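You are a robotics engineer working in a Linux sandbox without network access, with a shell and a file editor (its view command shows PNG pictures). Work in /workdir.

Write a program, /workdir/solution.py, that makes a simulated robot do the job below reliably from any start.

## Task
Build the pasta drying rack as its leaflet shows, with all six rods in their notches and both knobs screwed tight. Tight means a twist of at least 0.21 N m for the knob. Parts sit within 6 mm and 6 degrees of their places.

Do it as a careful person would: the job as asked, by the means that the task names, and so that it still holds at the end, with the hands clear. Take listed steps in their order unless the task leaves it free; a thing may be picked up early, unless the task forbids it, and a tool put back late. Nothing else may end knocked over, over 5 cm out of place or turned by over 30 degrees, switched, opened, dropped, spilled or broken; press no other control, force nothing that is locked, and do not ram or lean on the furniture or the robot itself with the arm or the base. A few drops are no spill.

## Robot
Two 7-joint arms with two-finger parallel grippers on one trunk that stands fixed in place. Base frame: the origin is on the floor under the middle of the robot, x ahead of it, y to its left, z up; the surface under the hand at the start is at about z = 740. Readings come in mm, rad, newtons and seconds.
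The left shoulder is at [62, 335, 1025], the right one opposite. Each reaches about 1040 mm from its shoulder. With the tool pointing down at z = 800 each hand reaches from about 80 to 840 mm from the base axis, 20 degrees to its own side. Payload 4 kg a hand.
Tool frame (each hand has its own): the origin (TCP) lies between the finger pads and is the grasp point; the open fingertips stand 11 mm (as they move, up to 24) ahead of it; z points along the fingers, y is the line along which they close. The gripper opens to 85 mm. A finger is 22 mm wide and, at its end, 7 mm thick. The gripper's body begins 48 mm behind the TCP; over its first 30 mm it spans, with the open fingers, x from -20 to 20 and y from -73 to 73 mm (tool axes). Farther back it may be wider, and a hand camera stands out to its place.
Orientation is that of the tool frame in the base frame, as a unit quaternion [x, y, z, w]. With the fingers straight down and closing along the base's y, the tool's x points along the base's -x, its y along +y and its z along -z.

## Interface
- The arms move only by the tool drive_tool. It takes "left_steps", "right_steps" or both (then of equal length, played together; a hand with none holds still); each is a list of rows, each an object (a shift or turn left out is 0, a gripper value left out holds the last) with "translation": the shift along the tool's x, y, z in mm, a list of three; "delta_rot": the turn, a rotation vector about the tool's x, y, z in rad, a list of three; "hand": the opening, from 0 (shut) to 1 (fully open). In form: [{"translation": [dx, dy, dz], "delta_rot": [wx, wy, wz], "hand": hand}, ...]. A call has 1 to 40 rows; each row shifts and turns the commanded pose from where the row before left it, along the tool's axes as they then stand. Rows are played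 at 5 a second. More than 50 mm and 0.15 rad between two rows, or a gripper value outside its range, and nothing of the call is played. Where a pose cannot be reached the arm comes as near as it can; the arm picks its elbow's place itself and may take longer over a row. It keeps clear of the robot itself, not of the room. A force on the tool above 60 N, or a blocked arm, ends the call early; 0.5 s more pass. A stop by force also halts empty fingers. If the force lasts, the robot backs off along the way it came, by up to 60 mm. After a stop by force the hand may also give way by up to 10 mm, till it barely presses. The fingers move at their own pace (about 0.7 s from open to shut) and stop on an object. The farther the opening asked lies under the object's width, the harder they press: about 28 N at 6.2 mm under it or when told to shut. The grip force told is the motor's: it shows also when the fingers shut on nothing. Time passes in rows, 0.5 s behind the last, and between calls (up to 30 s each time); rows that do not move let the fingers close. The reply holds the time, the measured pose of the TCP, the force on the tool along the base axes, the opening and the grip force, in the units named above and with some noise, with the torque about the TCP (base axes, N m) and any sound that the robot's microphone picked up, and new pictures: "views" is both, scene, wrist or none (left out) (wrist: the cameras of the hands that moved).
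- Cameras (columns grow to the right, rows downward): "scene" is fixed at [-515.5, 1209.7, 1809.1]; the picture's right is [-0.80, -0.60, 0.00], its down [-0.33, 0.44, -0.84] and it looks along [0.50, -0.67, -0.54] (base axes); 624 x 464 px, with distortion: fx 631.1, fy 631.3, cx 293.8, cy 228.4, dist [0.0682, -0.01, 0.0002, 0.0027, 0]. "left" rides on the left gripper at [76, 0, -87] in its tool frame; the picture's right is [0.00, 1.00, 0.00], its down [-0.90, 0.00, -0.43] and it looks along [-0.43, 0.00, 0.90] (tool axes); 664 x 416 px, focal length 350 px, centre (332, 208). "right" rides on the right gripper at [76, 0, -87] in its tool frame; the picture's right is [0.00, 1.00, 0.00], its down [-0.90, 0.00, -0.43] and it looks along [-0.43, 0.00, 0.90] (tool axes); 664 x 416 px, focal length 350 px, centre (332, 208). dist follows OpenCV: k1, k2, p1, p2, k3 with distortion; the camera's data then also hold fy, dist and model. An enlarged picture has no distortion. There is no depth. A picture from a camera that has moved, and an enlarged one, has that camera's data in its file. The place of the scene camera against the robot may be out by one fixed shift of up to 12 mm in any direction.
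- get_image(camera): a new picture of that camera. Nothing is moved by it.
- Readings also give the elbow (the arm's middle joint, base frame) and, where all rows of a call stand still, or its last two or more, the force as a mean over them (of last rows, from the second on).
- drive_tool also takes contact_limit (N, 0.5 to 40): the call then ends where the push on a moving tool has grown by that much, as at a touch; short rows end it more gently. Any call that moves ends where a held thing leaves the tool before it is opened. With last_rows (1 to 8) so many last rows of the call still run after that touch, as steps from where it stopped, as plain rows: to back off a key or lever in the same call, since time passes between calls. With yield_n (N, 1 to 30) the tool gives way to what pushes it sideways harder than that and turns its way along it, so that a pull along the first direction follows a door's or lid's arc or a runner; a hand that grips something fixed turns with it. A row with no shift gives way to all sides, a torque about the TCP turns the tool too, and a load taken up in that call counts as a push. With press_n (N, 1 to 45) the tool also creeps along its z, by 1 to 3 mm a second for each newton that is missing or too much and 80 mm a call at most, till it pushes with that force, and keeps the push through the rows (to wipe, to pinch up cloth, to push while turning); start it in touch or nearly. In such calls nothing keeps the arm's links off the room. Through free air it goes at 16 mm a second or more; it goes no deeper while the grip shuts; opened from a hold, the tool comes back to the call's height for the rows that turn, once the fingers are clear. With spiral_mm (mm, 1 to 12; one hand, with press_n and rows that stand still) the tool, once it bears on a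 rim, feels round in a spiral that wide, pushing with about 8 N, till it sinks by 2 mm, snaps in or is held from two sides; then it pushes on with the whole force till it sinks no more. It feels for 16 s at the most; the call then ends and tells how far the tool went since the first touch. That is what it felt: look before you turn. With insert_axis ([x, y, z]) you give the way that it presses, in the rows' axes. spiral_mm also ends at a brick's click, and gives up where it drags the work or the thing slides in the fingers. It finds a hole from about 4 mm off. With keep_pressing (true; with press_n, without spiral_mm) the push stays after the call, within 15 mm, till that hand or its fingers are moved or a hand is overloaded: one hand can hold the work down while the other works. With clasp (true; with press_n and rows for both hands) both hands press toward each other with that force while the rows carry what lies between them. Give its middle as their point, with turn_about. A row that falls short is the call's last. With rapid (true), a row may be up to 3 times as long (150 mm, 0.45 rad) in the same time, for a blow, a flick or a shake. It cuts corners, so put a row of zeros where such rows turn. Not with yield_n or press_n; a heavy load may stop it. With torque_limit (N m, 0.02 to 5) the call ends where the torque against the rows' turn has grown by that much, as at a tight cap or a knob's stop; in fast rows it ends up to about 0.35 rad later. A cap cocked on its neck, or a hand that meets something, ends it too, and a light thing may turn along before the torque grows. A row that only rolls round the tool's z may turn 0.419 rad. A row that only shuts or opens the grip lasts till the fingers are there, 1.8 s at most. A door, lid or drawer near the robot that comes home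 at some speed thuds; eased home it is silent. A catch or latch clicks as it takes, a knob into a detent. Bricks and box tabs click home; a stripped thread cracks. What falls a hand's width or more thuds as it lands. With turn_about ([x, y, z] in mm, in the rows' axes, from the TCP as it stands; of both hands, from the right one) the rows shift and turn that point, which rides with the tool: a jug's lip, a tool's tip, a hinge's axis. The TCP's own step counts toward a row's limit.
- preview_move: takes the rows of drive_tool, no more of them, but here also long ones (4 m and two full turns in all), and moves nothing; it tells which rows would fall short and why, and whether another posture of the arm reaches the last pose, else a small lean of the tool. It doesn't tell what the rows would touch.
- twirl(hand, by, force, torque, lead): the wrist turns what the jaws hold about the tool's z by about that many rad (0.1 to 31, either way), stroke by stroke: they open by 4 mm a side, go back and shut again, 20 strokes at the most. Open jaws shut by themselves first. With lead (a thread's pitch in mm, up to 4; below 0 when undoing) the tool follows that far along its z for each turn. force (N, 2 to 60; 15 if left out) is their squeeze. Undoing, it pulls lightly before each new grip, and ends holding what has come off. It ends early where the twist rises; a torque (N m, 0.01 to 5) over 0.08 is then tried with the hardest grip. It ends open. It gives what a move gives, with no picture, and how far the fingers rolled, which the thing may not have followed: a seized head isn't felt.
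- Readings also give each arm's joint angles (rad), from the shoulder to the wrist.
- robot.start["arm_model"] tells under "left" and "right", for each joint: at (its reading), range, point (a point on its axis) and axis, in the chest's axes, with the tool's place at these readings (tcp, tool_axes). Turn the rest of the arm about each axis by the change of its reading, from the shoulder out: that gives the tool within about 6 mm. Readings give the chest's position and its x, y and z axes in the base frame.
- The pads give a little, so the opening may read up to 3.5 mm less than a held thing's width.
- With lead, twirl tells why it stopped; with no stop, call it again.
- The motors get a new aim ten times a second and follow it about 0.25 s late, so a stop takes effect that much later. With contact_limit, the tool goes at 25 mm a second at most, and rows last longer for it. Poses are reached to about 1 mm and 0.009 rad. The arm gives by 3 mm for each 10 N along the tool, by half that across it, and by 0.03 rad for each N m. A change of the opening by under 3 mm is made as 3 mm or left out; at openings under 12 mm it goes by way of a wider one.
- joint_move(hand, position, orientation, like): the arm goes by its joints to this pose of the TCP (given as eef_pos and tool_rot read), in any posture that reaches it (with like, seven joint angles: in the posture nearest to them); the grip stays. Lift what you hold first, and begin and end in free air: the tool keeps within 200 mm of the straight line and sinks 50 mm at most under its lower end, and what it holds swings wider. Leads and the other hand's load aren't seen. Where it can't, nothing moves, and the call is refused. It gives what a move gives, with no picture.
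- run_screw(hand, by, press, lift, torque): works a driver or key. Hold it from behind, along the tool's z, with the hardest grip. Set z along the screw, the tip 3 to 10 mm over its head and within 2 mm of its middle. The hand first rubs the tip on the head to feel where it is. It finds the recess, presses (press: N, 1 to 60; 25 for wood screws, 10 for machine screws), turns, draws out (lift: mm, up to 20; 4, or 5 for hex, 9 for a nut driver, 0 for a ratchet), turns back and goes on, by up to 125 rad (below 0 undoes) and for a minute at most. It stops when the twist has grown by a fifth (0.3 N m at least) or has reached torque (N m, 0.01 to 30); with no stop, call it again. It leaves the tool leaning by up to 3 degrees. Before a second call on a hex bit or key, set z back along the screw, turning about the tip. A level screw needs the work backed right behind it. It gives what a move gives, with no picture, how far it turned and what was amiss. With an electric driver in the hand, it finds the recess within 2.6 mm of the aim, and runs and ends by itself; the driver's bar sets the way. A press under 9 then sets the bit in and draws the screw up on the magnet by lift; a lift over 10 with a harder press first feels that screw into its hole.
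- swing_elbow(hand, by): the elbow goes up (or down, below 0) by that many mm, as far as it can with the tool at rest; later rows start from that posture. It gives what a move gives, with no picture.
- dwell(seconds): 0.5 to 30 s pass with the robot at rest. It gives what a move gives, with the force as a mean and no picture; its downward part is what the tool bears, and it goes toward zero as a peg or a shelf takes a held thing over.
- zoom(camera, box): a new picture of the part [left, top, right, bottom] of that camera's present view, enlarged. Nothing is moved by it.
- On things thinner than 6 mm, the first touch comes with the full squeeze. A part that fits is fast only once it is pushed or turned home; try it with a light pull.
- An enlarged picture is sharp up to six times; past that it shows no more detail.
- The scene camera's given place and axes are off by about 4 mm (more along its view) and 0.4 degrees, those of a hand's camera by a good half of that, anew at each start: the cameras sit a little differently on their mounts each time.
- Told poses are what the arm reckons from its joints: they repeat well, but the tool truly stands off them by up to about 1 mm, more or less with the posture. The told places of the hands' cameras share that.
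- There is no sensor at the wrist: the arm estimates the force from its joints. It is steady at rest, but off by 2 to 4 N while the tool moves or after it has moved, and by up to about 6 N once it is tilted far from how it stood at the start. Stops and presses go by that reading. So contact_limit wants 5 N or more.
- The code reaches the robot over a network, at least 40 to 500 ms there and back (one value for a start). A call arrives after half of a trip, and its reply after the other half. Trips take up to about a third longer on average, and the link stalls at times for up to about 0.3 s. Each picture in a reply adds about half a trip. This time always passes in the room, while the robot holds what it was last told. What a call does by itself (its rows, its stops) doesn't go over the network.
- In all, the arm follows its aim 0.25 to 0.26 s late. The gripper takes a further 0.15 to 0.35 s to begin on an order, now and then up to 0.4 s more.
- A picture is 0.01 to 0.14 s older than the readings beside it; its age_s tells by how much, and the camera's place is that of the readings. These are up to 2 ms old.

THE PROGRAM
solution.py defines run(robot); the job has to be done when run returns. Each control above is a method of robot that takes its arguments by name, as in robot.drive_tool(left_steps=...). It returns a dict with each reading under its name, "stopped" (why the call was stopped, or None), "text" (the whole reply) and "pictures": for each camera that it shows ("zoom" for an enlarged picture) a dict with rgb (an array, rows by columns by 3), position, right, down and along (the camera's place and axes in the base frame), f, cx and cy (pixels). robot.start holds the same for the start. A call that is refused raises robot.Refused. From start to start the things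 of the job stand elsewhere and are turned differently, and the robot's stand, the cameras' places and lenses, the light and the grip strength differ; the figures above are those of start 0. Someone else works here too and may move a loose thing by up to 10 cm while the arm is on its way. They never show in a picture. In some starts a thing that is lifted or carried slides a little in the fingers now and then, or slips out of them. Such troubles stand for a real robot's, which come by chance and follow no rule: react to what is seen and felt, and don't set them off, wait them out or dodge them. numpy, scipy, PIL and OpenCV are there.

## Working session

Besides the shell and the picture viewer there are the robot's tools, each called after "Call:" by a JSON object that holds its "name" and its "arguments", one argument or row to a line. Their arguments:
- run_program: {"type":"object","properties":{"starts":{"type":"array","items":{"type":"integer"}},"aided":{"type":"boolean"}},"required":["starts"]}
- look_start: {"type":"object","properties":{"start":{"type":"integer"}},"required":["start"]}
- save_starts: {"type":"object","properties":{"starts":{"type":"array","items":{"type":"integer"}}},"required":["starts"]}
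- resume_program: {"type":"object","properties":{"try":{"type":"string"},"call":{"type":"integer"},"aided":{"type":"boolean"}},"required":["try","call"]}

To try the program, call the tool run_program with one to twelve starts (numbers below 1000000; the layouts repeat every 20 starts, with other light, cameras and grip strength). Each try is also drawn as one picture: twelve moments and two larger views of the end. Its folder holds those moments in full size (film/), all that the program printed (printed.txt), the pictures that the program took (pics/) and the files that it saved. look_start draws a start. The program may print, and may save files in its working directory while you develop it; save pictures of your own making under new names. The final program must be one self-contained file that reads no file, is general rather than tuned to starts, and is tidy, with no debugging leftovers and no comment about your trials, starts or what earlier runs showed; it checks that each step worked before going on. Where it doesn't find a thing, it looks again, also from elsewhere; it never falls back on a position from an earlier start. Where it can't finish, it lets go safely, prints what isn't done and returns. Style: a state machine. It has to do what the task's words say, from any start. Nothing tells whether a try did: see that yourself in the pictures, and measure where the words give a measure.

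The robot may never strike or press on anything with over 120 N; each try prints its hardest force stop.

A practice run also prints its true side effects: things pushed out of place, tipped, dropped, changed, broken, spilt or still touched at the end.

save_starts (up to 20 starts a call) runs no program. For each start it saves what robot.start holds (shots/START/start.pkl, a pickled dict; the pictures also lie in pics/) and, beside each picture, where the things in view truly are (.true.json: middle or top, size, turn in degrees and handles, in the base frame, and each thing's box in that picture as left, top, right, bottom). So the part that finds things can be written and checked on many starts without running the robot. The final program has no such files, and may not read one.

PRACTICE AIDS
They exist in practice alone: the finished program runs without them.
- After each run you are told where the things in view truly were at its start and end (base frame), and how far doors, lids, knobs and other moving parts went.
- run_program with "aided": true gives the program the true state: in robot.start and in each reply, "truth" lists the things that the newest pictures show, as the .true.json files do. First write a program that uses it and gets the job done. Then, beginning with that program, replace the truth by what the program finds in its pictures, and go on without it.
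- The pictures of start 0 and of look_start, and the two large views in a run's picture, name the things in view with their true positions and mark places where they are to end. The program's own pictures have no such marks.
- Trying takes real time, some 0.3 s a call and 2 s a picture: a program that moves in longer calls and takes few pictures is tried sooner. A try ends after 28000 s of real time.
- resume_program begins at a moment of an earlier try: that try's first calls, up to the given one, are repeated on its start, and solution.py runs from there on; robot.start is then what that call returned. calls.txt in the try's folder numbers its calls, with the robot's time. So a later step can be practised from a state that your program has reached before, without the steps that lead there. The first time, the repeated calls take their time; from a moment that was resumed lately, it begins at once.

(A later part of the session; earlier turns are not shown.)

```bash
cd /workdir/dev; cat p5_plan.py
```

```text
# ----------------------------------------------------------------------------
# The workplace: what stands where, ways through it, and choosing grasps
# ----------------------------------------------------------------------------

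LIFT = 70.0
TRAVEL_MARGIN = 30.0
NEAREST_WALL = -455.0
COVERED = 20.0
REST = {"left": (-0.5, -0.2, 0.0, 1.2, 0.0, 1.2), "right": (0.0, -0.2, 0.0, 1.2, 0.0, 1.2)}


def room_shape(wall):
    """The robot's own mast with its head, the side wall, and the far wall with its shelf."""
    shape = Shape("room").solid((-300, -25, 0), (-30, 25, 2000)).solid((-300, -50, 1440), (30, 50, 2000))
    shape.solid((-300, -1200, 0), (1500, wall, 2000))
    return shape.solid((980, -900, 0), (1500, 1500, 2000)).solid((800, -900, 1200), (1500, 1500, 2000))


UNSEEN = Shape("anything not yet seen").solid((200, -550, 0), (1200, 800, 810)).solid((620, -550, 0), (1200, 800, 1010))
PEDESTAL_RADIUS = 75.0


@dataclass
class Access:
    """A way for a hand to hold a part at some pose; the empty hand comes and goes by the offset door."""
    hand: Hand
    grasp: Grasp
    pose: np.ndarray
    door: np.ndarray
    joints: np.ndarray
    cost: float


@dataclass
class Plan:
    """One carry of a part: into a slot or, without one, to a place where it can be gripped anew."""
    part: Part
    pick: Access
    put: Access
    slot: Slot


class Workplace:
    """What is known of the things on the table, and moves that keep clear of them."""

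    def __init__(self, robot):
        self.robot = robot
        self.hands = [Hand(robot, "left"), Hand(robot, "right")]
        elbow, _, tool = self.hands[1].arm.forward(self.hands[1].joints)
        self.room = room_shape(min(NEAREST_WALL, elbow[1] - 45, tool[1, 3] - 60))
        self.base, self.leaflet = None, None
        self.loose, self.trays = [], []
        self.slots = rack_slots()

    @property
    def built(self):
        return [slot.part for slot in self.slots if slot.part]

    def bodies(self, without=None):
        """The base and the parts that are in no hand, as (shape, pose)."""
        base = [] if self.base is None else [(BASE, self.base)]
        return base + [part.body for part in self.loose + self.built if part is not without]

    def screens(self, without=None):
        """What may hide a part from a camera."""
        return self.bodies(without) + [(LEAFLET, self.leaflet)]

    def open_slots(self):
        """The slots of the first step that is not done."""
        steps = [slot.step for slot in self.slots if not slot.done]
        return [slot for slot in self.slots if not slot.done and slot.step == steps[0]]

    def supports(self, slot):
        """The parts that a slot's part is to sit on, the one that shows best first."""
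        filled = {(each.kind, each.end): each.part for each in self.slots}
        if slot.kind is RODS:
            return [filled[ARMS, 0], filled[ARMS, 1]]
        kinds = {POSTS: (), ARMS: (POSTS,), KEEPERS: (ARMS, POSTS), KNOBS: (KEEPERS, POSTS)}[slot.kind]
        return [filled[kind, slot.end] for kind in kinds]

    def bears(self, slot):
        """Does another part sit on this slot's part?"""
        return any(other.part and slot.part in self.supports(other) for other in self.slots)

    def seat(self, slot, like=LEVEL):
        """Where the slot's part is to sit on its supports as they stand: the twin pose nearest to like."""
        pose, parts = self.base @ slot.pose, self.supports(slot)
        if slot.kind is RODS:
            y = slot.pose[1, 3]
            near, far = apply(parts[0].pose, (-5, y, 5)), apply(parts[1].pose, (-5, -y, 5))
            skew = heading(far - near) - heading(pose[:3, 2])
            pose = shift(*(near + far) / 2) @ turn("z", skew) @ frame(pose[:3, :3])
        elif parts:
            pose[:3, 3] = apply(parts[-1].pose, (0, 0, 97)) + (slot.pose[2, 3] - 173) * UP
        return nearest_twin(pose, slot.kind.twins, like)

    def misfit(self, slot, part):
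        """How far a part is from the slot's seat, in mm and degrees; a rod or knob may be turned about its axis."""
        seat = self.seat(slot, part.pose)
        mm, degrees = gap(seat, part.pose)
        return mm, angle(seat[:3, 2], part.pose[:3, 2]) if part.kind in (RODS, KNOBS) else degrees

    def move_rack(self, change):
        self.base = change @ self.base
        for part in self.built:
            part.pose = change @ part.pose

    def clutter(self, without=None):
        fixed = [(tray.fence, tray.pose) for tray in self.trays] + [(self.room, LEVEL)]
        fixed.append((UNSEEN, LEVEL) if self.leaflet is None else (LEAFLET, self.leaflet))
        return Clutter(self.bodies(without) + fixed)

    def pedestal_gaps(self, balls):
        offsets = [balls[..., :3] - hand.arm.shoulder for hand in self.hands]
        distances = [np.hypot(norm(each[..., :2]), np.maximum(each[..., 2], 0)) for each in offsets]
        return np.minimum(*distances) - PEDESTAL_RADIUS - balls[..., 3]

    def other(self, hand):
        return self.hands[hand is self.hands[0]]

    def gaps(self, hand, postures):
        """The least gap between the arm, with what it holds, and anything else, in each posture."""
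        own = hand_balls(round(hand.width))
        if hand.load:
            own = np.vstack([own, placed(hand.load.pose, part_balls(hand.load.kind.shape))])
        balls = []
        for joints in postures:
            elbow, wrist, tool = hand.arm.forward(joints)
            balls.append(np.vstack([placed(tool, own), link_balls(hand.arm.shoulder, elbow, wrist)]))
        balls = np.array(balls)
        other = self.other(hand)
        elbow, wrist, tool = other.arm.forward(np.r_[REST[other.side], 0.0])
        idle = np.vstack([link_balls(other.arm.shoulder, elbow, wrist), link_balls(wrist, wrist, tool[:3, 3])[6:]])
        between = (norm(balls[..., None, :3] - idle[:, :3]) - idle[:, 3]).min(-1) - balls[..., 3] - 20
        least = np.min([self.clutter().gaps(balls), balls[..., 2] - balls[..., 3] - TRAY_Z, between], (0, 2))
        return np.minimum(least, self.pedestal_gaps(balls[:, :len(own)]).min(1) + TRAVEL_MARGIN / 2)

    def posture(self, hand, tool, margin=TRAVEL_MARGIN):
        """The easiest clear posture for a pose in free air, and its cost; None if there is none."""
        joints, _, strain = hand.arm.solve(tool)
        strain = strain + 0.25 * np.abs(joints - hand.joints).max(1)
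        order = [k for k in np.argsort(strain)[:8] if np.isfinite(strain[k])]
        for k, room in zip(order, self.gaps(hand, joints[order]) if order else ()):
            if room > margin:
                return joints[k], strain[k]
        return None

    def within_reach(self, hand, tool, margin=8.0):
        """Can the tool go straight to this nearby pose?"""
        joints, _, strain = hand.arm.solve(tool)
        change = np.where(np.isfinite(strain), np.abs(joints - hand.joints).max(1), np.inf)
        if change.min() > 0.9:
            return False
        return self.gaps(hand, np.linspace(hand.joints, joints[np.argmin(change)], 5)[1:]).min() > margin

    def detours(self, hand, joints):
        """Postures near this one that stand higher or farther back."""
        tool = hand.arm.forward(joints)[2]
        found = [joints]
        for pose in ([shift(z=rise) @ tool for rise in (60, 130, 210, 300)]
                     + [shift(z=rise) @ tool @ shift(z=-130) for rise in (0, 130)]):
            options, _, strain = hand.arm.solve(pose)
            change = np.abs(options - joints).max(1)
            for k in {np.argmin(change + share * strain) for share in (0.1, 1.0)}:
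                if np.isfinite(strain[k]) and change[k] < 1.8:
                    found.append(options[k])
        return found + [joints - (0, back, 0, out, 0, 0, 0) for back, out in ((0.3, 0), (0.6, 0), (0, 0.6), (0.3, 0.8))
                        if joints[3] - out > 0.2]

    def route(self, hand, goal):
        """The shortest chain of postures to the goal whose straight joint paths keep clear."""
        start = hand.joints
        outs, ins = self.detours(hand, start), self.detours(hand, goal)
        ends = self.gaps(hand, [start, goal]) - 3
        checked = {}

        def slack(a, b):
            """The margin that a leg keeps, apart from what it cannot keep near the route's ends."""
            if (id(a), id(b)) not in checked:
                path = np.linspace(a, b, int(np.abs(b - a).max() / 0.05) + 2)
                gaps = self.gaps(hand, path)
                excused = gaps >= np.minimum(*[end + 50 * np.abs(path - q).max(1) for end, q in zip(ends, (start, goal))])
                checked[id(a), id(b)] = gaps[~excused].min(initial=np.inf)
            return checked[id(a), id(b)]

        chains = [[start] + [a] * (a is not start) + [b] * (b is not goal) + [goal] for a in outs for b in ins]
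        chains.sort(key=lambda chain: (np.abs(np.diff(chain, axis=0)).max(1) + 0.3).sum())
        for margin, chain in itertools.product((TRAVEL_MARGIN, TRAVEL_MARGIN / 2), chains):
            if all(slack(a, b) >= margin for a, b in zip(chain, chain[1:])):
                return chain
        raise Trouble(f"no clear way for the {hand.side} arm")

    def travel(self, hand, tool, joints=None):
        """Take the tool through free air to a pose, after the other arm has made room."""
        if joints is None:
            found = self.posture(hand, tool, 5.0)
            if found is None:
                raise Trouble(f"a pose is out of the {hand.side} arm's reach")
            joints = found[0]
        else:
            options, _, strain = hand.arm.solve(tool)
            if not np.isfinite(strain).any():
                raise Trouble(f"a pose is out of the {hand.side} arm's reach")
            joints = options[np.argmin(np.where(np.isfinite(strain), norm(options - joints), np.inf))]
        self.park(self.other(hand))
        self.follow(hand, tool, joints)

    def follow(self, hand, tool, joints):
        chain = self.route(hand, joints)
        stations = [q for a, b in zip(chain, chain[1:]) for q in np.linspace(a, b, int(np.abs(b - a).max() / 1.6) + 2)[1:]]
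        for station in stations[:-1]:
            hand.jump(hand.arm.forward(station)[2], station)
        hand.jump(tool, joints)

    def park(self, hand):
        """Stand an idle arm up tall, out of the other's way."""
        joints = np.r_[REST[hand.side], np.clip(hand.joints[6], -1.6, 1.6)]
        if np.abs(hand.joints - joints)[[1, 3, 5]].max() > 0.2:
            self.follow(hand, hand.arm.forward(joints)[2], joints)

    def vantages(self, hand, target, reach, yaws=range(0, 360, 30), leans=(0,), bearings=(0,)):
        """The reachable ones of these poses to look at the target from, easiest first: (cost, tool, joints)."""
        options = []
        for yaw, lean, bearing in itertools.product(yaws, leans, bearings):
            tool = hand.viewpoint(target, reach, yaw, lean, bearing)
            if found := self.posture(hand, tool):
                options.append((found[1], tool, found[0]))
        return sorted(options, key=lambda option: option[0])

    def access(self, hand, grasp, shape, pose, rise, clutter):
        """Can the hand hold a part at this pose, stand higher by rise with it, and come and go without it?"""
        tool = pose @ grasp.tool
        if tool[2, 2] > -0.3 or abs(tool[2, 1]) > 0.6:
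            return None
        joints, elbows, strain = hand.arm.solve(tool)
        if not np.isfinite(strain).any():
            return None
        heights = apply(pose, shape.corners)[:, 2]
        doors = [LIFT * UP]
        if heights.max() > tool[2, 3] + 40:
            doors = [25 * UP - 45 * unit(tool[:3, 2] * (1, 1, 0)), (heights.max() + 45 - tool[2, 3]) * UP]
        own = hand_balls(grasp.opening)
        fingers = own[:, 3] < 8
        floor = self.ground(apply(tool, own[:, :3]), 4.0) + np.where(fingers, 0.3, 5.0)
        for door in doors:
            tools = [tool, shift(z=rise) @ tool, shift(*door) @ tool]
            solutions = [(joints, elbows, strain)] + [hand.arm.solve(each) for each in tools[1:]]
            worst = np.max([np.where(np.abs(each[0] - joints).max(1) < 1, each[2], np.inf) for each in solutions], 0)
            if not np.isfinite(worst).any():
                continue
            balls = np.array([placed(each, own) for each in tools])
            room = clutter.gaps(balls) - np.where(fingers, 0.5, 5.0)
            if min(room.min(), (balls[..., 2] - balls[..., 3] - floor).min(), self.pedestal_gaps(balls).min()) < 0:
                continue
            tightness = 2.0 / (1 + room[:, fingers].min()) + 10.0 / (5 + room[:, ~fingers].min())
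            for k in np.argsort(worst)[:4]:
                links = [link_balls(hand.arm.shoulder, solution[1][k], each[:3, 3] - hand.arm.wrist * each[:3, 2])
                         for solution, each in zip(solutions, tools)]
                if np.isfinite(worst[k]) and clutter.gaps(np.array(links)).min() > 20:
                    return Access(hand, grasp, pose, door, joints[k], worst[k] + tightness + grasp.cost / 2)
        return None

    def accesses(self, kind, poses, rise, pairs, clutter):
        """The best access to any of the poses for each of the pairs (hand, grasp) that has one."""
        found = {}
        for pair, pose in itertools.product(pairs, poses):
            access = self.access(*pair, kind.shape, pose, rise, clutter)
            if access and (pair not in found or access.cost < found[pair].cost):
                found[pair] = access
        return found

    def seat_accesses(self, slot, pairs, clutter):
        poses = [self.base @ slot.pose @ twin for twin in slot.kind.twins]
        return self.accesses(slot.kind, poses, slot.kind.hover, [pair for pair in pairs if pair[1].seats], clutter)

    def pick_accesses(self, part):
        pairs = [pair for pair in itertools.product(self.hands, part.kind.grasps) if pair not in part.failed]
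        clutter = self.clutter(part)
        found = self.accesses(part.kind, [part.pose], LIFT, pairs, clutter)
        if clutter.gaps(placed(shift(z=15) @ part.pose, part_balls(part.kind.shape))).min() < -5:
            for access in found.values():
                access.cost += COVERED
        return found

    def direct_plan(self, parts, slots):
        """The cheapest way to take one of the parts to one of the slots in a single grip."""
        plans = []
        picks = {part: self.pick_accesses(part) for part in parts}
        pairs = list(dict.fromkeys(pair for found in picks.values() for pair in found))
        for slot in slots:
            seats = self.seat_accesses(slot, pairs, self.clutter(parts[0] if len(parts) == 1 else None))
            plans += [Plan(part, found[pair], seats[pair], slot)
                      for part, found in picks.items() for pair in found if pair in seats]
        return min(plans, key=lambda plan: plan.pick.cost + plan.put.cost, default=None)

    def tightening_plan(self, slot):
        """A grip on a knob that sits on its stud."""
        pairs = [(hand, grasp) for hand in self.hands for grasp in KNOBS.grasps if grasp.seats]
        found = self.accesses(KNOBS, [slot.part.pose], LIFT, pairs, self.clutter(slot.part)).values()
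        return min((Plan(slot.part, each, each, slot) for each in found), key=lambda plan: plan.pick.cost, default=None)

    def ground(self, points, margin=0.0):
        """The height of the top under the points."""
        heights = np.full(len(points), TABLE_Z)
        for tray in self.trays:
            heights[tray.covers(points, margin)] = TRAY_Z
        return heights

    def free_rests(self, part):
        """Poses in which the part could be laid down, at a few free and level places that lie well apart."""
        clutter, balls = self.clutter(part), part_balls(part.kind.shape)
        grid = np.array([(x, y, TRAY_Z + 10, 0) for x in range(330, 600, 20) for y in range(-100, 620, 20)], float)
        rim = np.array([(x, y, 0) for x, y in circle(16, 4)])
        front = max((tray.pose[0, 3] - BOARD.extent[0] for tray in self.trays), default=330) + 20
        poses, spots = [], []
        for spot in grid[np.argsort(norm(grid[:, :2] - (440, 300)) / 5 - np.minimum(clutter.gaps(grid), 70))]:
            if len(spots) == 7 or any(norm(spot - taken) < 70 for taken in spots):
                continue
            count = len(poses)
            for yaw, rest in itertools.product(range(0, 360, 30), part.kind.rests):
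                pose = shift(*spot[:2], self.ground(spot[None, :3])[0]) @ turn("z", yaw) @ rest
                body = placed(pose, balls)
                under = (body[:, None, :3] + rim).reshape(-1, 3)
                if np.ptp(self.ground(under)) == 0 and under[:, 0].min() > front and clutter.gaps(body).min() > 14:
                    poses.append(pose)
            if len(poses) > count:
                spots.append(spot)
        return poses

    def regrasp_plan(self, part, slots):
        """The first leg of the shortest chain of picking up and laying down that ends in one of the slots."""
        kind, clutter, rests = part.kind, self.clutter(part), self.free_rests(part)
        pairs = list(itertools.product(self.hands, kind.grasps))
        picks = self.pick_accesses(part)
        first_legs = [self.accesses(kind, [pose], LIFT, picks, clutter) for pose in rests]
        to_go = {}
        for slot in slots:
            for pair, access in self.seat_accesses(slot, pairs, clutter).items():
                to_go[pair] = min(to_go.get(pair, np.inf), access.cost)
        for _ in range(3):
            plans, farther = [], dict(to_go)
            onward = [min((to_go[pair] + access.cost for pair, access
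                           in self.accesses(kind, [pose], LIFT, to_go, clutter).items()), default=np.inf)
                      for pose in rests]
            for cost, legs in zip(onward, first_legs):
                plans += [(cost + picks[pair].cost + leg.cost + leg.pose[2, 3] / 25, Plan(part, picks[pair], leg, None))
                          for pair, leg in legs.items() if np.isfinite(cost)]
            if plans:
                return min(plans, key=lambda plan: plan[0])[1]
            for cost, pose in zip(onward, rests):
                for pair, access in self.accesses(kind, [pose], LIFT, pairs * int(np.isfinite(cost)), clutter).items():
                    farther[pair] = min(farther.get(pair, np.inf), cost + access.cost)
            to_go = farther
        return None
```

```bash
cd /workdir/dev; cat p6_find.py
```

```text
# ----------------------------------------------------------------------------
# Finding things on the table
# ----------------------------------------------------------------------------

SURE, SEEN, LIKELY = 0.66, 0.55, 0.45


def ramp(values, low, high):
    return np.clip((values - low) / (high - low), 0, 1)


class Plane:
    """Pictures laid flat on a level plane: for each cell its edge, how light it is and what colour it has."""

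    CELL = 2.0
    XS, YS = np.arange(150, 860, CELL), np.arange(-520, 800, CELL)

    def __init__(self, views, z, screens=()):
        points = np.stack(np.broadcast_arrays(self.XS, self.YS[:, None], z), -1)
        layers = sum(self.lay_flat(view, points, screens) for view in views)
        layers /= np.maximum(layers[..., :1], 1)
        left, top, width, height = cv2.boundingRect((layers[..., 0] > 0).astype(np.uint8))
        self.layers = layers[top:top + height + 1, left:left + width + 1]
        self.corner = np.array([self.XS[left], self.YS[top]])
        self.z = z

    @staticmethod
    def lay_flat(view, points, screens):
        coarse = points[1::3, 1::3]
        seen = view.sees(coarse.reshape(-1, 3), screens).reshape(coarse.shape[:2]).astype(np.uint8)
        seen = cv2.resize(cv2.erode(seen, np.ones((2, 2))), points.shape[1::-1], interpolation=cv2.INTER_NEAREST) > 0
        pixels = np.clip(view.project(points)[0], -9, 9999)
        colour = np.log(view.sample(view.smooth, pixels) - 12)
        gx, gy = (cv2.Sobel(colour, -1, *order) / 8 for order in ((1, 0), (0, 1)))
        power = (gx ** 2 + gy ** 2).sum(-1) + 0.07 ** 2
        warmth, light = cv2.split(view.sample(view.tones, pixels))
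        layers = [seen, (gx ** 2 - gy ** 2).sum(-1) / power, 2 * (gx * gy).sum(-1) / power,
                  ramp(warmth, -0.42, -0.25), ramp(-warmth, 0.48, 0.62) * ramp(light, -0.9, -0.5), light]
        return np.stack(layers, -1).astype(np.float32) * seen[..., None]

    def sweep(self, yaws, scores, count, apart):
        """The best (score, pose) of some score maps over all places and yaws, lying well apart."""
        found = []
        for yaw in yaws:
            rot = turn("z", -yaw)[:2, :2]
            corners = np.array([(0, 0), (1, 0), (0, 1), (1, 1)]) * self.layers.shape[1::-1] @ rot.T
            size = np.ceil(np.ptp(corners, axis=0)).astype(int)
            layers = [cv2.warpAffine(self.layers[..., k:k + 3], np.c_[rot, -corners.min(0)], size) for k in (0, 3)]
            score = scores(Layers(*cv2.split(layers[0]), *cv2.split(layers[1]), yaw))
            rows, columns = np.nonzero((score >= cv2.dilate(score, np.ones((7, 25)))) & (score > 0.1))
            for k in np.argsort(-score[rows, columns])[:count]:
                x, y = self.corner + self.CELL * ((columns[k], rows[k]) + corners.min(0)) @ rot
                found.append((score[rows[k], columns[k]], shift(x, y, self.z) @ turn("z", yaw)))
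        return distinct(found, apart)[:count]


def distinct(found, apart):
    """The best of scored poses, leaving out those within apart = (along, across, degrees) of a better one."""
    kept, inverses = [], np.empty((0, 4, 4))
    for score, pose in sorted(found, key=lambda each: -each[0]):
        offsets = np.abs(inverses @ pose)
        if not (np.c_[offsets[:, :2, 3], np.degrees(np.arctan2(offsets[:, 1, 0], offsets[:, 0, 0]))] <= apart).all(1).any():
            kept.append((score, pose))
            inverses = np.r_[inverses, [inv(pose)]]
    return kept


class Layers:
    """A plane's maps, turned so that a yaw runs along their rows. What no picture shows counts as undecided."""

    def __init__(self, seen, cos, sin, wood, blue, light, yaw):
        edge = cos * np.float32(np.cos(np.radians(2 * yaw))) + sin * np.float32(np.sin(np.radians(2 * yaw)))
        unseen = 1 - seen
        self.along = cv2.dilate(np.maximum(-edge, 0), np.ones((2, 1))) + 0.25 * unseen
        self.across = cv2.dilate(np.maximum(edge, 0), np.ones((1, 2))) + 0.25 * unseen
        self.seen, self.wood, self.blue, self.light = seen, wood + 0.5 * unseen, blue + 0.3 * unseen, light

    @staticmethod
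    def mean(layer, length, width, *offsets):
        """The mean over a rectangle round each cell, or one map for each offset (mm) of the rectangle."""
        mean = cv2.blur(layer, [2 * int(side / Plane.CELL / 2) + 1 for side in (length, width)])
        return [np.roll(mean, (round(-y / Plane.CELL), round(-x / Plane.CELL)), (0, 1)) for x, y in offsets] or mean

    def outline(self, length, width, slack=0):
        """How well the sides and ends of a rectangle show."""
        sides = self.mean(self.along, 0.85 * length, 0, (0, width / 2), (0, -width / 2))
        across = cv2.dilate(self.across, np.ones((1, int(2 * slack / Plane.CELL) + 1)))
        ends = self.mean(across, 0, 0.8 * width, (length / 2, 0), (-length / 2, 0))
        return np.sqrt(np.abs(sides[0] * sides[1])) * (0.4 + 0.3 * (ends[0] + ends[1]))

    def base(self):
        return self.outline(280, 170, 2) * self.mean(self.wood, 270, 160)

    def board(self):
        return self.outline(330, 260, 2) * ramp(self.mean(self.blue, 320, 250), 0.05, 0.35)

    def bar(self):
        return np.max([self.outline(222, width, 8) * self.mean(self.wood, 200, width - 5) ** 2
                       for width in (12, 20, 24, 28, 36)], 0)

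    def leaflet(self):
        """Its lower edge runs across the rows, with the table before it and at both ends."""
        front, sheet = self.mean(self.wood, 12, 400, (-9, 0), (9, 0))
        ends = self.mean(self.wood, 12, 30, (9, 228), (9, -228))
        table = self.mean(self.wood, 40, 60, (-25, 0))[0]
        return np.maximum(front - sheet, 0) * (1 + ends[0] + ends[1]) / 3 * table * (1 - self.mean(self.blue, 40, 400, (25, 0))[0])

    def knob(self):
        """A grey spot on the table, darker or less like wood than what is round it."""
        light, wood, blue = (self.mean(layer, 20, 20) for layer in (self.light, self.wood, self.blue))
        darker = np.tanh(3 * (self.mean(self.light, 6, 6, *circle(25, 12)) - light))
        contrast = np.maximum(darker, 0.8 * (self.mean(self.wood, 6, 6, *circle(25, 12)) - wood)).mean(0)
        table = ramp(self.mean(self.wood + self.blue, 80, 80), 0.2, 0.55)
        return contrast * table * (1 - wood) * (1 - 0.5 * blue) * self.mean(self.seen, 24, 24) ** 2


def best_fit(views, shape, guesses, deviation, screens):
    """The best of the fits from these guesses, of which the likeliest are fitted a second time."""
    fits = sorted((Fit(views, shape, guess, deviation, screens) for guess in guesses), key=Fit.merit)
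    return max((Fit(views, shape, fit.pose, deviation / 2, screens) for fit in fits[-3:]), key=Fit.merit)


def level_fit(views, shape, guess, screens):
    """The fit of a thing that stands flat on the table."""
    return best_fit(views, shape, [guess], spread((4, 4, 1.5), (0.2, 0.2, 1.5)), screens)


def find_boards(views):
    places = Plane(views, TRAY_Z).sweep(np.arange(-21, 22, 1.5), Layers.board, 2, (250, 200, 90))
    fits = [level_fit(views, BOARD, pose, ()) for _, pose in places]
    return [Tray(fit.pose, CRADLES if fit.pose[1, 3] < 50 else RIM) for fit in fits if fit.support > 0.4]


def find_leaflet(views):
    places = Plane(views, TABLE_Z).sweep(np.arange(-36, 37, 1.5), Layers.leaflet, 6, (60, 300, 90))
    return next((pose @ turn("z", -90) @ turn("x", -29) for _, pose in places if pose[0, 3] > 520), None)


def find_base(views, guesses, cargo, screens):
    """The base's fit, near one of the guesses or anywhere else; cargo is what stands on it, in its frame."""
    places = Plane(views, TABLE_Z + 18, screens).sweep(np.arange(0, 180, 1.5), Layers.base, 4, (40, 40, 15))
    fits = [level_fit(views, BASE, guess, screens + [(shape, guess @ pose) for shape, pose in cargo])
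            for guess in guesses + [pose @ shift(z=36) for _, pose in places]]
    return max(fits, key=Fit.merit, default=None)


def bar_places(views, z, screens):
    """Where some bar seems to lie with its top at about this height, likeliest first: the top's middle, x along it."""
    found = []
    for view in views:
        found += Plane([view], z, screens).sweep(range(0, 180, 2), Layers.bar, 14, (70, 12, 12))
    return [pose for _, pose in distinct(found, (25, 10, 6))]


@functools.cache
def lying(kind):
    """A bar's ways to lie with its top in the origin and its length along x."""
    ways = [turn("z", flip - heading(rest[:3, :3] @ kind.shape.axis)) @ shift(z=-2 * rest[2, 3]) @ rest
            for rest in kind.rests for flip in (0, 180)]
    return ways[:1] if kind in (RODS, KEEPERS) else ways


def fit_bar(views, kind, guesses, along, across, degrees, screens):
    """The best fit from these guesses, with deviations along and across the bar and of its direction."""
    axis = kind.shape.axis
    deviation = spread(np.where(axis, along, across), np.where(axis, 6.0, degrees))
    return best_fit(views, kind.shape, guesses, deviation, screens)


def refit(views, part, screens):
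    """Fit a part anew, also as it might be mistaken: a bar end for end, rolled over or shifted along."""
    if part.kind is KNOBS:
        guesses = [part.pose @ turn("z", phase) for phase in (-15, 0, 15)]
        return best_fit(views, KNOB, guesses, spread(2.5, (5, 5, 6)), screens)
    turns = [frame((inv(lying(part.kind)[0]) @ way)[:3, :3]) for way in lying(part.kind)]
    guesses = [part.pose @ shift(*slide * part.kind.shape.axis) @ rot for slide in (-11, 0, 11) for rot in turns]
    return fit_bar(views, part.kind, guesses, 4.0, 3.0, 1.2, screens)


def confirm(views, part, screens):
    """Fit a part that should lie within a few millimetres of where it is thought to be."""
    if part.kind is KNOBS:
        return refit(views, part, screens)
    return best_fit(views, part.kind.shape, [part.pose], spread(2.5, 1.3), screens)


def likeness(views, kind, fit, screens):
    """How well a fitted bar shows in wide pictures: by its edges, and by being of its own sort of wood all over."""
    offsets = np.diag(kind.shape.extent * (1 - kind.shape.axis)) / 2
    points = apply(fit.pose, (part_balls(kind.shape)[:, None, :3] + np.r_[offsets, -offsets]).reshape(-1, 3))
    tones = np.vstack([view.sample(view.tones, view.project(points[:, None])[0])[view.sees(points, screens), 0]
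                       for view in views])
    if len(tones) < len(points) / 2:
        return 0.0
    pale = ramp(np.median(tones @ (2, 1)), -0.65, -0.1)
    wood = ramp(tones[:, 0], -0.42, -0.28).mean()
    return fit.merit() * wood * min(1.0, 0.4 + 1.2 * (1 - pale if kind is ARMS else pale))


def overlap(points, bodies):
    """Do many of these points lie in one of the bodies?"""
    return any((Clutter([body]).gaps(np.c_[points, np.zeros(len(points))]) < 5).mean() > 0.4 for body in bodies)


def select(scored, wanted, bodies, least):
    """Of scored parts the best that take up no other thing's room, and no more of a kind than are wanted."""
    parts = []
    for score, part in sorted(scored, key=lambda each: -each[0]):
        core = apply(part.pose, part_balls(part.kind.shape)[:, :3])
        if (score > least and part.kind in lacking(wanted, parts)
                and not overlap(core, bodies + [other.body for other in parts])):
            parts.append(part); part.quality = score
    return parts


def lacking(wanted, parts):
    """The wanted kinds (one entry for each part) that are left when these parts are counted."""
    return list((Counter(wanted) - Counter(part.kind for part in parts)).elements())


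def find_bars(views, wanted, z, tilt, screens):
    """Bars of the wanted kinds that lie at about this height and up to about this tilt."""
    line = np.linspace(-100, 100, 9)[:, None] * X - 7 * UP
    scored = []
    for place in bar_places(views, z, screens)[:12 + 2 * len(wanted)]:
        sure = select(scored, wanted, screens, SURE)
        if not overlap(apply(place, line), screens + [part.body for part in sure]):
            for kind in dict.fromkeys(lacking(wanted, sure)):
                fit = fit_bar(views, kind, [place @ way for way in lying(kind)], 8.0, 3.5 + tilt, tilt, screens)
                scored.append((likeness(views, kind, fit, screens), Part(kind, fit.pose)))
    parts = select(scored, wanted, screens, LIKELY)
    for part in parts:
        part.pose = refit(views, part, screens + [other.body for other in parts if other is not part]).pose
    return parts


def dark_ball(views, middle, screens=()):
    """Where near this point the pictures best show a knob's dark outline, and how well."""
    steps = np.arange(-16, 17, 1.5)
    points = middle + np.stack(np.meshgrid(steps, steps, steps), -1).reshape(-1, len(steps), 3)
    scores = []
    for view in views:
        if not view.sees(middle + 14 * np.r_[np.eye(3), -np.eye(3)[:2]], screens).all():
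            continue
        pixels, depth = view.project(points)
        zoom, corner = 2 * depth.mean() / view.focal, view.project(middle)[0]
        patch = cv2.warpAffine(view.smooth[..., 0], np.c_[zoom * np.eye(2), 100 - zoom * corner], (200, 200),
                               borderMode=cv2.BORDER_REPLICATE)
        slope = np.dstack([cv2.Sobel(np.log(cv2.blur(patch, (2, 2))), -1, *order) for order in ((1, 0), (0, 1))])
        rim = 0
        for ray in np.array(circle(1.0)):
            stretch = cv2.line(np.zeros((75, 75), np.uint8), *np.rint(37 + np.outer((28, 36), ray)).astype(int), 1)
            rim += cv2.dilate(np.tanh(np.maximum(slope @ ray, 0) * max(0.75, 0.6 * zoom)) ** 2, stretch, borderValue=0)
        scores.append(view.sample(cv2.blur(rim / 24, (5, 5)), 100 + zoom * (pixels - corner)))
    if not scores:
        return 0.0, middle
    score = np.mean(scores, 0)
    return score.max(), points.reshape(-1, 3)[np.argmax(score)]


def find_knobs(views, z, screens):
    """What may be knobs at about this height, scored; how they lie takes a closer look."""
    scored = []
    for spot, place in Plane(views, z, screens).sweep([0], Layers.knob, 8, (25, 25, 90)):
        outline, middle = dark_ball(views, place[:3, 3], screens)
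        scored.append((np.sqrt(spot * outline), Part(KNOBS, shift(*middle), sure=False)))
    return scored


def fit_knob(views, middle, screens):
    """The fit of a knob that lies any way round near this point."""
    middle = dark_ball(views, middle)[1]
    turns = [turn("z", yaw) @ turn("y", tilt) @ turn("z", phase) for tilt in range(0, 181, 30) for phase in (0, 22.5)
             for yaw in np.linspace(0, 360, max(1, round(12 * np.sin(np.radians(tilt)))), endpoint=False)]
    return best_fit(views, KNOB, [shift(*middle) @ rot for rot in turns], spread(1.8, (9, 9, 7)), screens)


class Finder:
    """Looks over the table and tells the workplace what lies where."""

    TARGETS = {"right": [(510, -290), (390, -140)],
               "left": [(620, 130), (430, 120), (390, 350), (390, 560), (560, 480)]}

    def __init__(self, place):
        self.place = place
        self.uncalibrated = list(place.hands)
        self.surveys = 0
        self.phantoms = []

    def survey(self):
        place = self.place
        sights = self.overview()
        views = [view for _, view in sights]
        self.find_rack(views)
        for hand in list(self.uncalibrated):
            self.calibrate(hand)
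        for hand, view in sights:
            view.camera = view.tool @ hand.mount
        place.trays = max(find_boards(views), place.trays, key=len)
        self.find_parts(views)

    def overview(self):
        """Wide pictures of the whole table, (hand, view); each time from somewhat other places."""
        place, sights = self.place, []
        aside = np.array(circle(35, 5)[2 * self.surveys % 5]) * (self.surveys > 0)
        self.surveys += 1
        for hand in reversed(place.hands):
            for target in self.TARGETS[hand.side]:
                options = place.vantages(hand, (*(target + aside), TRAY_Z), 450, (165, 180, 195), (0, 10, 20), (180,))
                if options:
                    place.travel(hand, *options[0][1:])
                    hand.grip(85)
                    sights.append((hand, hand.look()))
        return sights

    def find_rack(self, views):
        place = self.place
        leaflet = find_leaflet(views)
        place.leaflet = place.leaflet if leaflet is None else leaflet
        if place.leaflet is None:
            raise Lost("the leaflet is not in sight")
        cargo = [(part.kind.shape, inv(place.base) @ part.pose) for part in place.built]
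        fit = find_base(views, [] if place.base is None else [place.base], cargo, [(LEAFLET, place.leaflet)])
        if not fit or fit.support < 0.4:
            raise Lost("the base is not in sight")
        if place.base is None:
            place.base = fit.pose
        place.move_rack(nearest_twin(fit.pose, HALF_TURNS, place.base) @ inv(place.base))

    def calibrate(self, hand):
        """Look at the base from all round to learn how the camera sits on the hand."""
        place, views = self.place, []
        middle = place.base[:3, 3] - 15 * UP
        for yaw, reach, bearings in ((0, 300, (180,)), (90, 240, (90, 135)), (180, 300, (180, 0)), (270, 240, (270, 225))):
            yaws = (yaw - 20, yaw, yaw + 20)
            options = (place.vantages(hand, middle, reach, yaws, (15, 30), bearings)
                       or place.vantages(hand, middle, reach + 40, yaws, (20, 40), (heading(hand.arm.shoulder - middle),)))
            if options:
                place.travel(hand, *options[0][1:])
                views.append(hand.look())
        pose = calibrate(hand, views, BASE, place.base, spread((5, 5, 1), (0.15, 0.15, 3)))
        place.move_rack(pose @ inv(place.base))
        self.uncalibrated.remove(hand)

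    def find_parts(self, views):
        """Find again the parts that lie where they did or in their seats, then search for the others."""
        place = self.place
        for slot in place.slots:
            if slot.part and slot.kind is not KNOBS and not place.bears(slot):
                if self.recognise(views, slot.part)[0] < LIKELY:
                    slot.part = None
        wanted = [slot.kind for slot in place.slots if not slot.part]
        seated = [Part(slot.kind, place.seat(slot), sure=False) for slot in place.open_slots()]
        scored = [self.recognise(views, part) for part in place.loose + seated if part.kind is not KNOBS]
        place.loose = select(scored, wanted, [], SURE)
        for z, tilt in ((TRAY_Z + 19, 1.5), (TRAY_Z + 30, 6.0), (place.base[2, 3] + 175, 5.0), (TRAY_Z + 55, 9.0)):
            if bars := [kind for kind in lacking(wanted, place.loose) if kind is not KNOBS]:
                place.loose += find_bars(views, bars, z, tilt, place.screens())
        for z in (TRAY_Z + 10, place.base[2, 3] + 185):
            if knobs := [kind for kind in lacking(wanted, place.loose) if kind is KNOBS]:
                scored = [(score, part) for score, part in find_knobs(views, z, place.screens())
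                          if all(norm(part.pose[:3, 3] - phantom) > 20 for phantom in self.phantoms)]
                place.loose += select(scored, knobs, place.screens(), LIKELY)

    def recognise(self, views, part):
        """How well wide pictures show a bar where it is thought to be, and the bar as they show it."""
        screens = self.place.screens(part)
        fit = confirm(views, part, screens)
        return likeness(views, part.kind, fit, screens), Part(part.kind, fit.pose, part.failed, part.sure)

    def close_views(self, points, reach):
        """Up to three enlarged pictures of the points from well different sides."""
        place, middle = self.place, points.mean(0)
        hand = place.hands[int(middle[1] < -100)]
        options = [option for option in place.vantages(hand, middle, reach, range(60, 301, 40), (15, 35), range(0, 360, 45))
                   if not any(hidden(shape, pose, (option[1] @ hand.mount)[:3, 3], middle[None] + 20 * UP)[0]
                              for shape, pose in place.screens())]
        views = []
        while options and len(views) < 3:
            _, tool, joints = min(options, key=lambda each: each[0] + np.abs(each[2] - hand.joints).max())
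            place.travel(hand, tool, joints)
            hand.grip(85)
            views.append(hand.look(points))
            options = [option for option in options
                       if angle(views[-1].camera[:3, 3] - middle, (option[1] @ hand.mount)[:3, 3] - middle) > 32]
        return views

    def inspect(self, part):
        """Take a close look at a part; is it there?"""
        screens, middle = self.place.screens(part), part.pose[:3, 3]
        if part.kind is KNOBS:
            fit = fit_knob(self.close_views(middle + 24 * np.r_[np.eye(3), -np.eye(3)], 220), middle, screens)
        else:
            fit = refit(self.close_views(part.corners, 280), part, screens)
        if fit.merit() < SEEN:
            self.phantoms = self.phantoms[-2:] + [middle]
            return False
        part.pose, part.sure = fit.pose, True
        part.normalise()
        return True
```

```bash
cd /workdir/dev; cat p7_job.py
```

```text
# ----------------------------------------------------------------------------
# The job
# ----------------------------------------------------------------------------

TOUCH = 8.0
THREAD_PITCH = 1.0
TIGHT = 0.30
SEATED = (3.5, 4.0)
ON_STUD = (10.0, 12.0)
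PATIENCE = 7
PECKS = [(0, 0), (0.8, 0), (-0.8, 0), (0, 0.7), (0, -0.7), (1.6, 0), (-1.6, 0), *rectangle(1.8, 1.6)]


class State(enum.Enum):
    SURVEY = enum.auto()
    CHOOSE = enum.auto()
    APPROACH = enum.auto()
    PICK = enum.auto()
    LAY_DOWN = enum.auto()
    ALIGN = enum.auto()
    INSERT = enum.auto()
    SCREW = enum.auto()
    CHECK = enum.auto()
    REVIEW = enum.auto()
    RECOVER = enum.auto()
    FINISH = enum.auto()
    END = enum.auto()


def within(offset, limits):
    return all(each < limit for each, limit in zip(offset, limits))


class Job:
    """The state machine that builds the rack. Each state is a method that gives the next state."""

    def __init__(self, robot):
        self.robot = robot
        self.place = Workplace(robot)
        self.finder = Finder(self.place)
        self.plan = None
        self.way_out = None
        self.stale = False
        self.reviewed = 0
        self.progress, self.troubles, self.carries, self.alignments = 0, 0, 0, 0

    def run(self, state=State.SURVEY):
        while state is not State.END:
            try:
                state = getattr(self, state.name.lower())()
            except (Trouble, self.robot.Refused) as trouble:
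                print(f"{state.name}: {trouble}")
                self.troubles += 1
                if state is State.FINISH:
                    state = State.END
                else:
                    state = State.RECOVER if self.troubles < PATIENCE else State.FINISH
        self.report()

    def report(self):
        left = Counter(slot.kind.name for slot in self.place.slots if not slot.done)
        if left:
            print("Not done:", ", ".join(f"{name} ({count})" for name, count in left.items()))
        else:
            print("The rack is built and both knobs are tight.")

    # Looking

    def look_twice(self, hand, points):
        """Pictures of the points from here and from a little to the side, where the hand then stays."""
        views = [hand.look(points)]
        for side in (65, -65, 35, -35):
            aside = shift(z=15) @ hand.tool @ shift(y=side)
            if self.place.within_reach(hand, aside):
                hand.drive(aside)
                return views + [hand.look(points)]
        return views

    @staticmethod
    def measure_load(hand, view, slack):
        """Find the part in the hand: the pads fix it across, along them it may slide and swing. Was it found?"""
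        load, fits = hand.load, []
        across = np.abs(load.pose[1, :3]) > 0.8
        for each in (slack, 3 * slack + 3):
            deviation = spread(np.where(across, 0.7, each), np.where(across, each, 0.5))
            if load.kind is KNOBS:
                deviation = spread(each / 2, (each, each, 2 * each))
            fits.append(Fit([view.in_tool_frame()], load.kind.shape, load.pose, deviation))
            if fits[-1].support > SURE:
                break
        fit = max(fits, key=lambda each: each.support)
        if fit.support > SEEN:
            load.pose = fit.pose
        return fit.support > SEEN

    def measure_supports(self, slot, views, mm):
        """Bring the rack's model into line with what these views show of a slot's supports."""
        place, parts = self.place, self.place.supports(slot)
        if not parts:
            fit = Fit(views, BASE, place.base, spread((mm, mm, 0.5), (0.1, 0.1, mm / 3)), place.bodies()[1:])
            if fit.support < SEEN:
                raise Lost("the base is not where it was")
            place.move_rack(fit.pose @ inv(place.base))
        for order, part in enumerate(parts):
            deviation = spread((mm, mm, 0.7), (0.3, 0.3, 0.8)) if order == 0 else spread((1, 1, 0.4), (0.2, 0.2, 0.8))
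            fit = Fit(views, part.kind.shape, part.pose, deviation, place.bodies(part))
            if order == 0 and fit.support < LIKELY:
                raise Lost(f"a {part.kind.name} of the rack is not where it was")
            if order == 0:
                top = apply(inv(part.pose), (place.base @ slot.pose)[:3, 3]) * (part.kind is POSTS)
                place.move_rack(shift(*(apply(fit.pose, top) - apply(part.pose, top))))
            if fit.support > LIKELY:
                part.pose = fit.pose

    # States

    def survey(self):
        self.finder.survey()
        self.stale = False
        return State.CHOOSE

    def choose(self):
        place = self.place
        if self.stale:
            return State.SURVEY
        done = sum(slot.done for slot in place.slots)
        if done > self.progress:
            self.progress, self.troubles, self.carries = done, 0, 0
        slots = place.open_slots()
        if self.reviewed < done and (not slots or (slots[0].kind is KEEPERS and len(slots) == 2)):
            return State.REVIEW
        if not slots:
            return State.FINISH
        self.carries += 1
        if self.carries > 3 * PATIENCE:
            return State.FINISH

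        kind = slots[0].kind
        for part in [part for part in place.loose if part.kind is kind and not part.sure]:
            if not self.finder.inspect(part):
                place.loose.remove(part)
        parts = [part for part in place.loose if part.kind is kind]
        for part, slot in itertools.product(parts, slots):
            part.normalise()
            if not slot.part and within(place.misfit(slot, part), ON_STUD if kind is KNOBS else SEATED):
                place.loose.remove(part)
                slot.part = part
                return State.CHOOSE
        if loose_knobs := [slot for slot in slots if slot.part]:
            self.plan = place.tightening_plan(loose_knobs[0])
        elif not parts:
            raise Lost(f"no loose {kind.name} is in sight")
        else:
            self.plan = place.direct_plan(parts, slots)
            for part in parts:
                self.plan = self.plan or place.regrasp_plan(part, slots)
        if not self.plan:
            for part in parts:
                part.failed = ()
            raise Trouble(f"no {kind.name} can be gripped so that it reaches its place")
        return State.APPROACH

    def approach(self):
        """Go to the part and see whether it and its neighbours still lie so that the grip will do."""
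        place, part, pick = self.place, self.plan.part, self.plan.pick
        hand, kind = pick.hand, part.kind
        hand.grip(pick.grasp.opening)
        place.travel(hand, shift(*pick.door) @ part.pose @ pick.grasp.tool, pick.joints)
        views = self.look_twice(hand, part.corners)
        fit = refit(views, part, place.screens(part))
        if fit.support < SEEN:
            raise Lost(f"the {kind.name} is not where it was")
        part.pose = nearest_twin(fit.pose, kind.twins, part.pose)
        part.normalise()
        for other in place.loose:
            if other.sure and other is not part and gap(other.pose, part.pose)[0] < 80:
                fit = Fit(views, other.kind.shape, other.pose, spread(2.0, 0.8), place.screens(other))
                if fit.merit() > SURE:
                    other.pose = fit.pose
        access = place.access(hand, pick.grasp, kind.shape, part.pose, LIFT, place.clutter(part))
        if not access or not within(gap(part.pose, pick.pose), (25, 15)):
            return State.CHOOSE
        self.plan.pick = access
        return State.PICK

    def pick(self):
        place, part, pick = self.place, self.plan.part, self.plan.pick
        hand, grasp = pick.hand, pick.grasp
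        tool = pick.pose @ grasp.tool
        hand.drive(shift(*pick.door) @ tool)
        self.way_out = hand, hand.tool, grasp.opening
        hand.descend(shift(*pick.door * 0.4) @ tool, [(0, 0, fingertip(grasp.opening))], unit(pick.door), 0.7)
        hand.drive(tool, 5, contact_limit=TOUCH)
        hand.rest()
        if gap(hand.tool, tool)[0] > 3.5:
            part.failed += ((hand, grasp),)
            raise Lost(f"the fingers met something on their way to the {part.kind.name}")
        hand.grip(0)
        hand.rest()
        if abs(hand.width - grasp.width) > 4:
            part.failed += ((hand, grasp),)
            raise Lost(f"the fingers missed the {part.kind.name}")
        if part in place.built:
            return State.SCREW

        place.loose.remove(part)
        hand.load, hand.load_width = Part(part.kind, inv(hand.tool) @ part.pose), hand.width
        hand.load.pose[1, 3] = 0.0
        self.way_out = hand, shift(z=LIFT) @ hand.tool, grasp.opening
        hand.nudge(LIFT * UP, 15)
        self.way_out, self.alignments = None, 0
        if not self.measure_load(hand, hand.look(), 3.0):
            raise Trouble(f"the {part.kind.name} can't be made out in the hand")
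        return State.ALIGN if self.plan.slot else State.LAY_DOWN

    def lay_down(self):
        put = self.plan.put
        hand = put.hand
        self.place.travel(hand, shift(z=LIFT) @ put.pose @ inv(hand.load.pose), put.joints)
        seen = self.measure_load(hand, hand.look(), 3.0)
        tool = put.pose @ inv(hand.load.pose)
        self.way_out = hand, shift(z=LIFT) @ tool, put.grasp.opening
        hand.drive(shift(z=14 if seen and not self.stale else LIFT) @ tool)
        hand.drive(shift(z=-4) @ tool, 2, contact_limit=TOUCH - 2)
        self.place.loose.append(self.let_go(put))
        return State.CHOOSE

    def let_go(self, access):
        """Ease off, open and leave; gives the part as it was left."""
        hand = access.hand
        hand.rest()
        if hand.force[2] > 4:
            hand.nudge(0.3 * (hand.force[2] - 2) * UP)
        part = Part(hand.load.kind, hand.tool @ hand.load.pose)
        hand.load = None
        self.way_out = hand, shift(*access.door) @ hand.tool, access.grasp.opening
        self.leave()
        return part

    def leave(self):
        """Go back into free air the way the hand came, with open fingers unless they hold a part."""
        hand, tool, opening = self.way_out
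        self.way_out = None
        if not hand.load:
            hand.grip(opening)
        hand.drive(tool, 15)

    def align(self):
        """Hold the part over its seat and measure both, from two places."""
        place, slot, put = self.place, self.plan.slot, self.plan.put
        hand, kind = put.hand, slot.kind
        self.alignments += 1
        seat = place.seat(slot, put.pose)
        place.travel(hand, shift(z=kind.hover) @ seat @ inv(hand.load.pose), put.joints)
        views = []
        for x, y, up in kind.sights:
            tool = shift(z=kind.hover + up) @ seat @ inv(hand.load.pose)
            tool = shift(*(x * unit(tool[:3, 0] * (1, 1, 0)) + y * tool[:3, 1])) @ tool
            if not place.within_reach(hand, tool, 1.0):
                tool = shift(z=kind.hover) @ seat @ inv(hand.load.pose) @ shift(y=np.sign(y) * 30)
            hand.drive(tool)
            views.append(hand.look())
            if not self.measure_load(hand, views[-1], 4.0 if len(views) == 1 else 1.0):
                raise Trouble(f"the {kind.name} can't be made out in the hand")
            self.measure_supports(slot, views, 3.0 if len(views) == 1 else 1.0)
            seat = place.seat(slot, seat)
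        hand.drive(shift(z=kind.hover + kind.sights[-1][2]) @ seat @ inv(hand.load.pose))
        return State.INSERT

    def insert(self):
        """Lower the part by feel; where it lands on a rim, try again a little to one side."""
        slot, put = self.plan.slot, self.plan.put
        hand, kind = put.hand, slot.kind
        seat = self.place.seat(slot, put.pose)
        for x, y in PECKS[:5] if self.alignments == 1 else PECKS:
            tool = seat @ inv(hand.load.pose)
            self.way_out = hand, shift(z=kind.hover) @ tool, put.grasp.opening
            tool = shift(*x * np.cross(tool[:3, 1], UP) + y * tool[:3, 1]) @ tool
            hand.descend(shift(z=kind.entry + 3) @ tool, apply(hand.load.pose, kind.nose))
            hand.drive(shift(z=kind.stop) @ tool, kind.pace, contact_limit=TOUCH)
            held = hand.load.pose
            self.measure_load(hand, hand.look(), 2.5)
            if within(gap(held, hand.load.pose), (2.5, 3.0)):
                hand.load.pose = held
            height = apply(hand.tool @ hand.load.pose, kind.nose)[:, 2].max() - apply(seat, kind.nose)[:, 2].max()
            if height < kind.home:
                if kind is KNOBS:
                    slot.part, slot.tight, hand.load = Part(kind, hand.tool @ hand.load.pose), False, None
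                    return State.SCREW
                slot.part = self.let_go(put)
                return State.CHECK
            hand.nudge(max(kind.entry + 3 - height, 3) * UP, 8)
        self.leave()
        if self.alignments < 2:
            return State.ALIGN
        raise Trouble(f"the {kind.name} doesn't go in")

    def screw(self):
        """Turn the knob, which the fingers hold on its stud, till the twist rises with the knob down on the keeper."""
        place, slot, put = self.place, self.plan.slot, self.plan.put
        hand, knob = put.hand, slot.part
        axis, seat = hand.tool, place.seat(slot)
        self.way_out = hand, shift(*put.door) @ axis, KNOB_OPENING
        for _ in range(8):
            stopped = hand.twirl(3 * np.pi, TIGHT, THREAD_PITCH)
            fit = confirm([hand.look()], knob, place.screens(knob))
            if fit.support < LIKELY:
                place.loose.append(Part(KNOBS, knob.pose, sure=False))
                slot.part = None
                raise Lost("the knob is not on its stud")
            knob.pose = fit.pose
            if stopped and knob.pose[2, 3] - seat[2, 3] < SEATED[0]:
                slot.tight = True
                self.way_out = hand, shift(*put.door) @ hand.tool, KNOB_OPENING
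                self.leave()
                return State.CHECK
            hand.nudge((axis[:3, 3] - hand.tool[:3, 3]) * (1, 1, 0))
            if stopped:
                hand.twirl(-2 * np.pi, TIGHT, -THREAD_PITCH)
        raise Trouble("the knob doesn't come tight")

    def check(self):
        place, slot = self.place, self.plan.slot
        hand, part = self.plan.put.hand, slot.part
        views = self.look_twice(hand, part.corners)
        fit = confirm(views, part, place.screens(part))
        if fit.support > SEEN:
            part.pose = fit.pose
            part.normalise()
            self.measure_supports(slot, views, 1.5)
        print(f"{part.kind.name} placed:", np.round(place.misfit(slot, part), 1), round(fit.support, 2))
        if fit.support < SEEN or not within(place.misfit(slot, part), SEATED):
            slot.part, part.sure = None, False
            place.loose.append(part)
        return State.CHOOSE

    def review(self):
        """Look over the top of the rack: is everything still in its seat?"""
        place = self.place
        tops = [slot for slot in place.slots if slot.part and slot.kind in (RODS, KEEPERS, KNOBS)]
        views = self.finder.close_views(np.vstack([slot.part.corners for slot in tops]), 330)
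        for slot in tops:
            part = slot.part
            fit = confirm(views, part, place.screens(part))
            seen = Part(part.kind, fit.pose)
            print(f"{part.kind.name} placed (review):", np.round(place.misfit(slot, seen), 1), round(fit.support, 2))
            if not place.bears(slot) and (fit.support < LIKELY or not within(place.misfit(slot, seen), (5, 5))):
                slot.part, part.sure = None, False
                place.loose.append(part)
        self.reviewed = len(tops) + 4
        return State.CHOOSE

    def recover(self):
        """Get clear of the work, lay back what the hand holds, and look at everything anew."""
        self.stale = True
        for hand in self.place.hands:
            hand.still = False
            with contextlib.suppress(Lost):
                hand.rest()
        if self.way_out:
            self.leave()
        if self.plan and self.plan.pick.hand.load:
            self.plan.put, self.plan.slot = self.plan.pick, None
            return State.LAY_DOWN
        return State.SURVEY

    def finish(self):
        """Set down what is still held, by feel, and stand both arms clear."""
        if self.way_out:
            self.leave()
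        for hand in self.place.hands:
            if hand.load:
                hand.nudge((TABLE_Z - hand.tool[2, 3]) * UP, 5, contact_limit=TOUCH)
                self.let_go(self.plan.pick)
        for hand in self.place.hands:
            self.place.park(hand)
        return State.END


def run(robot):
    Job(robot).run()
```

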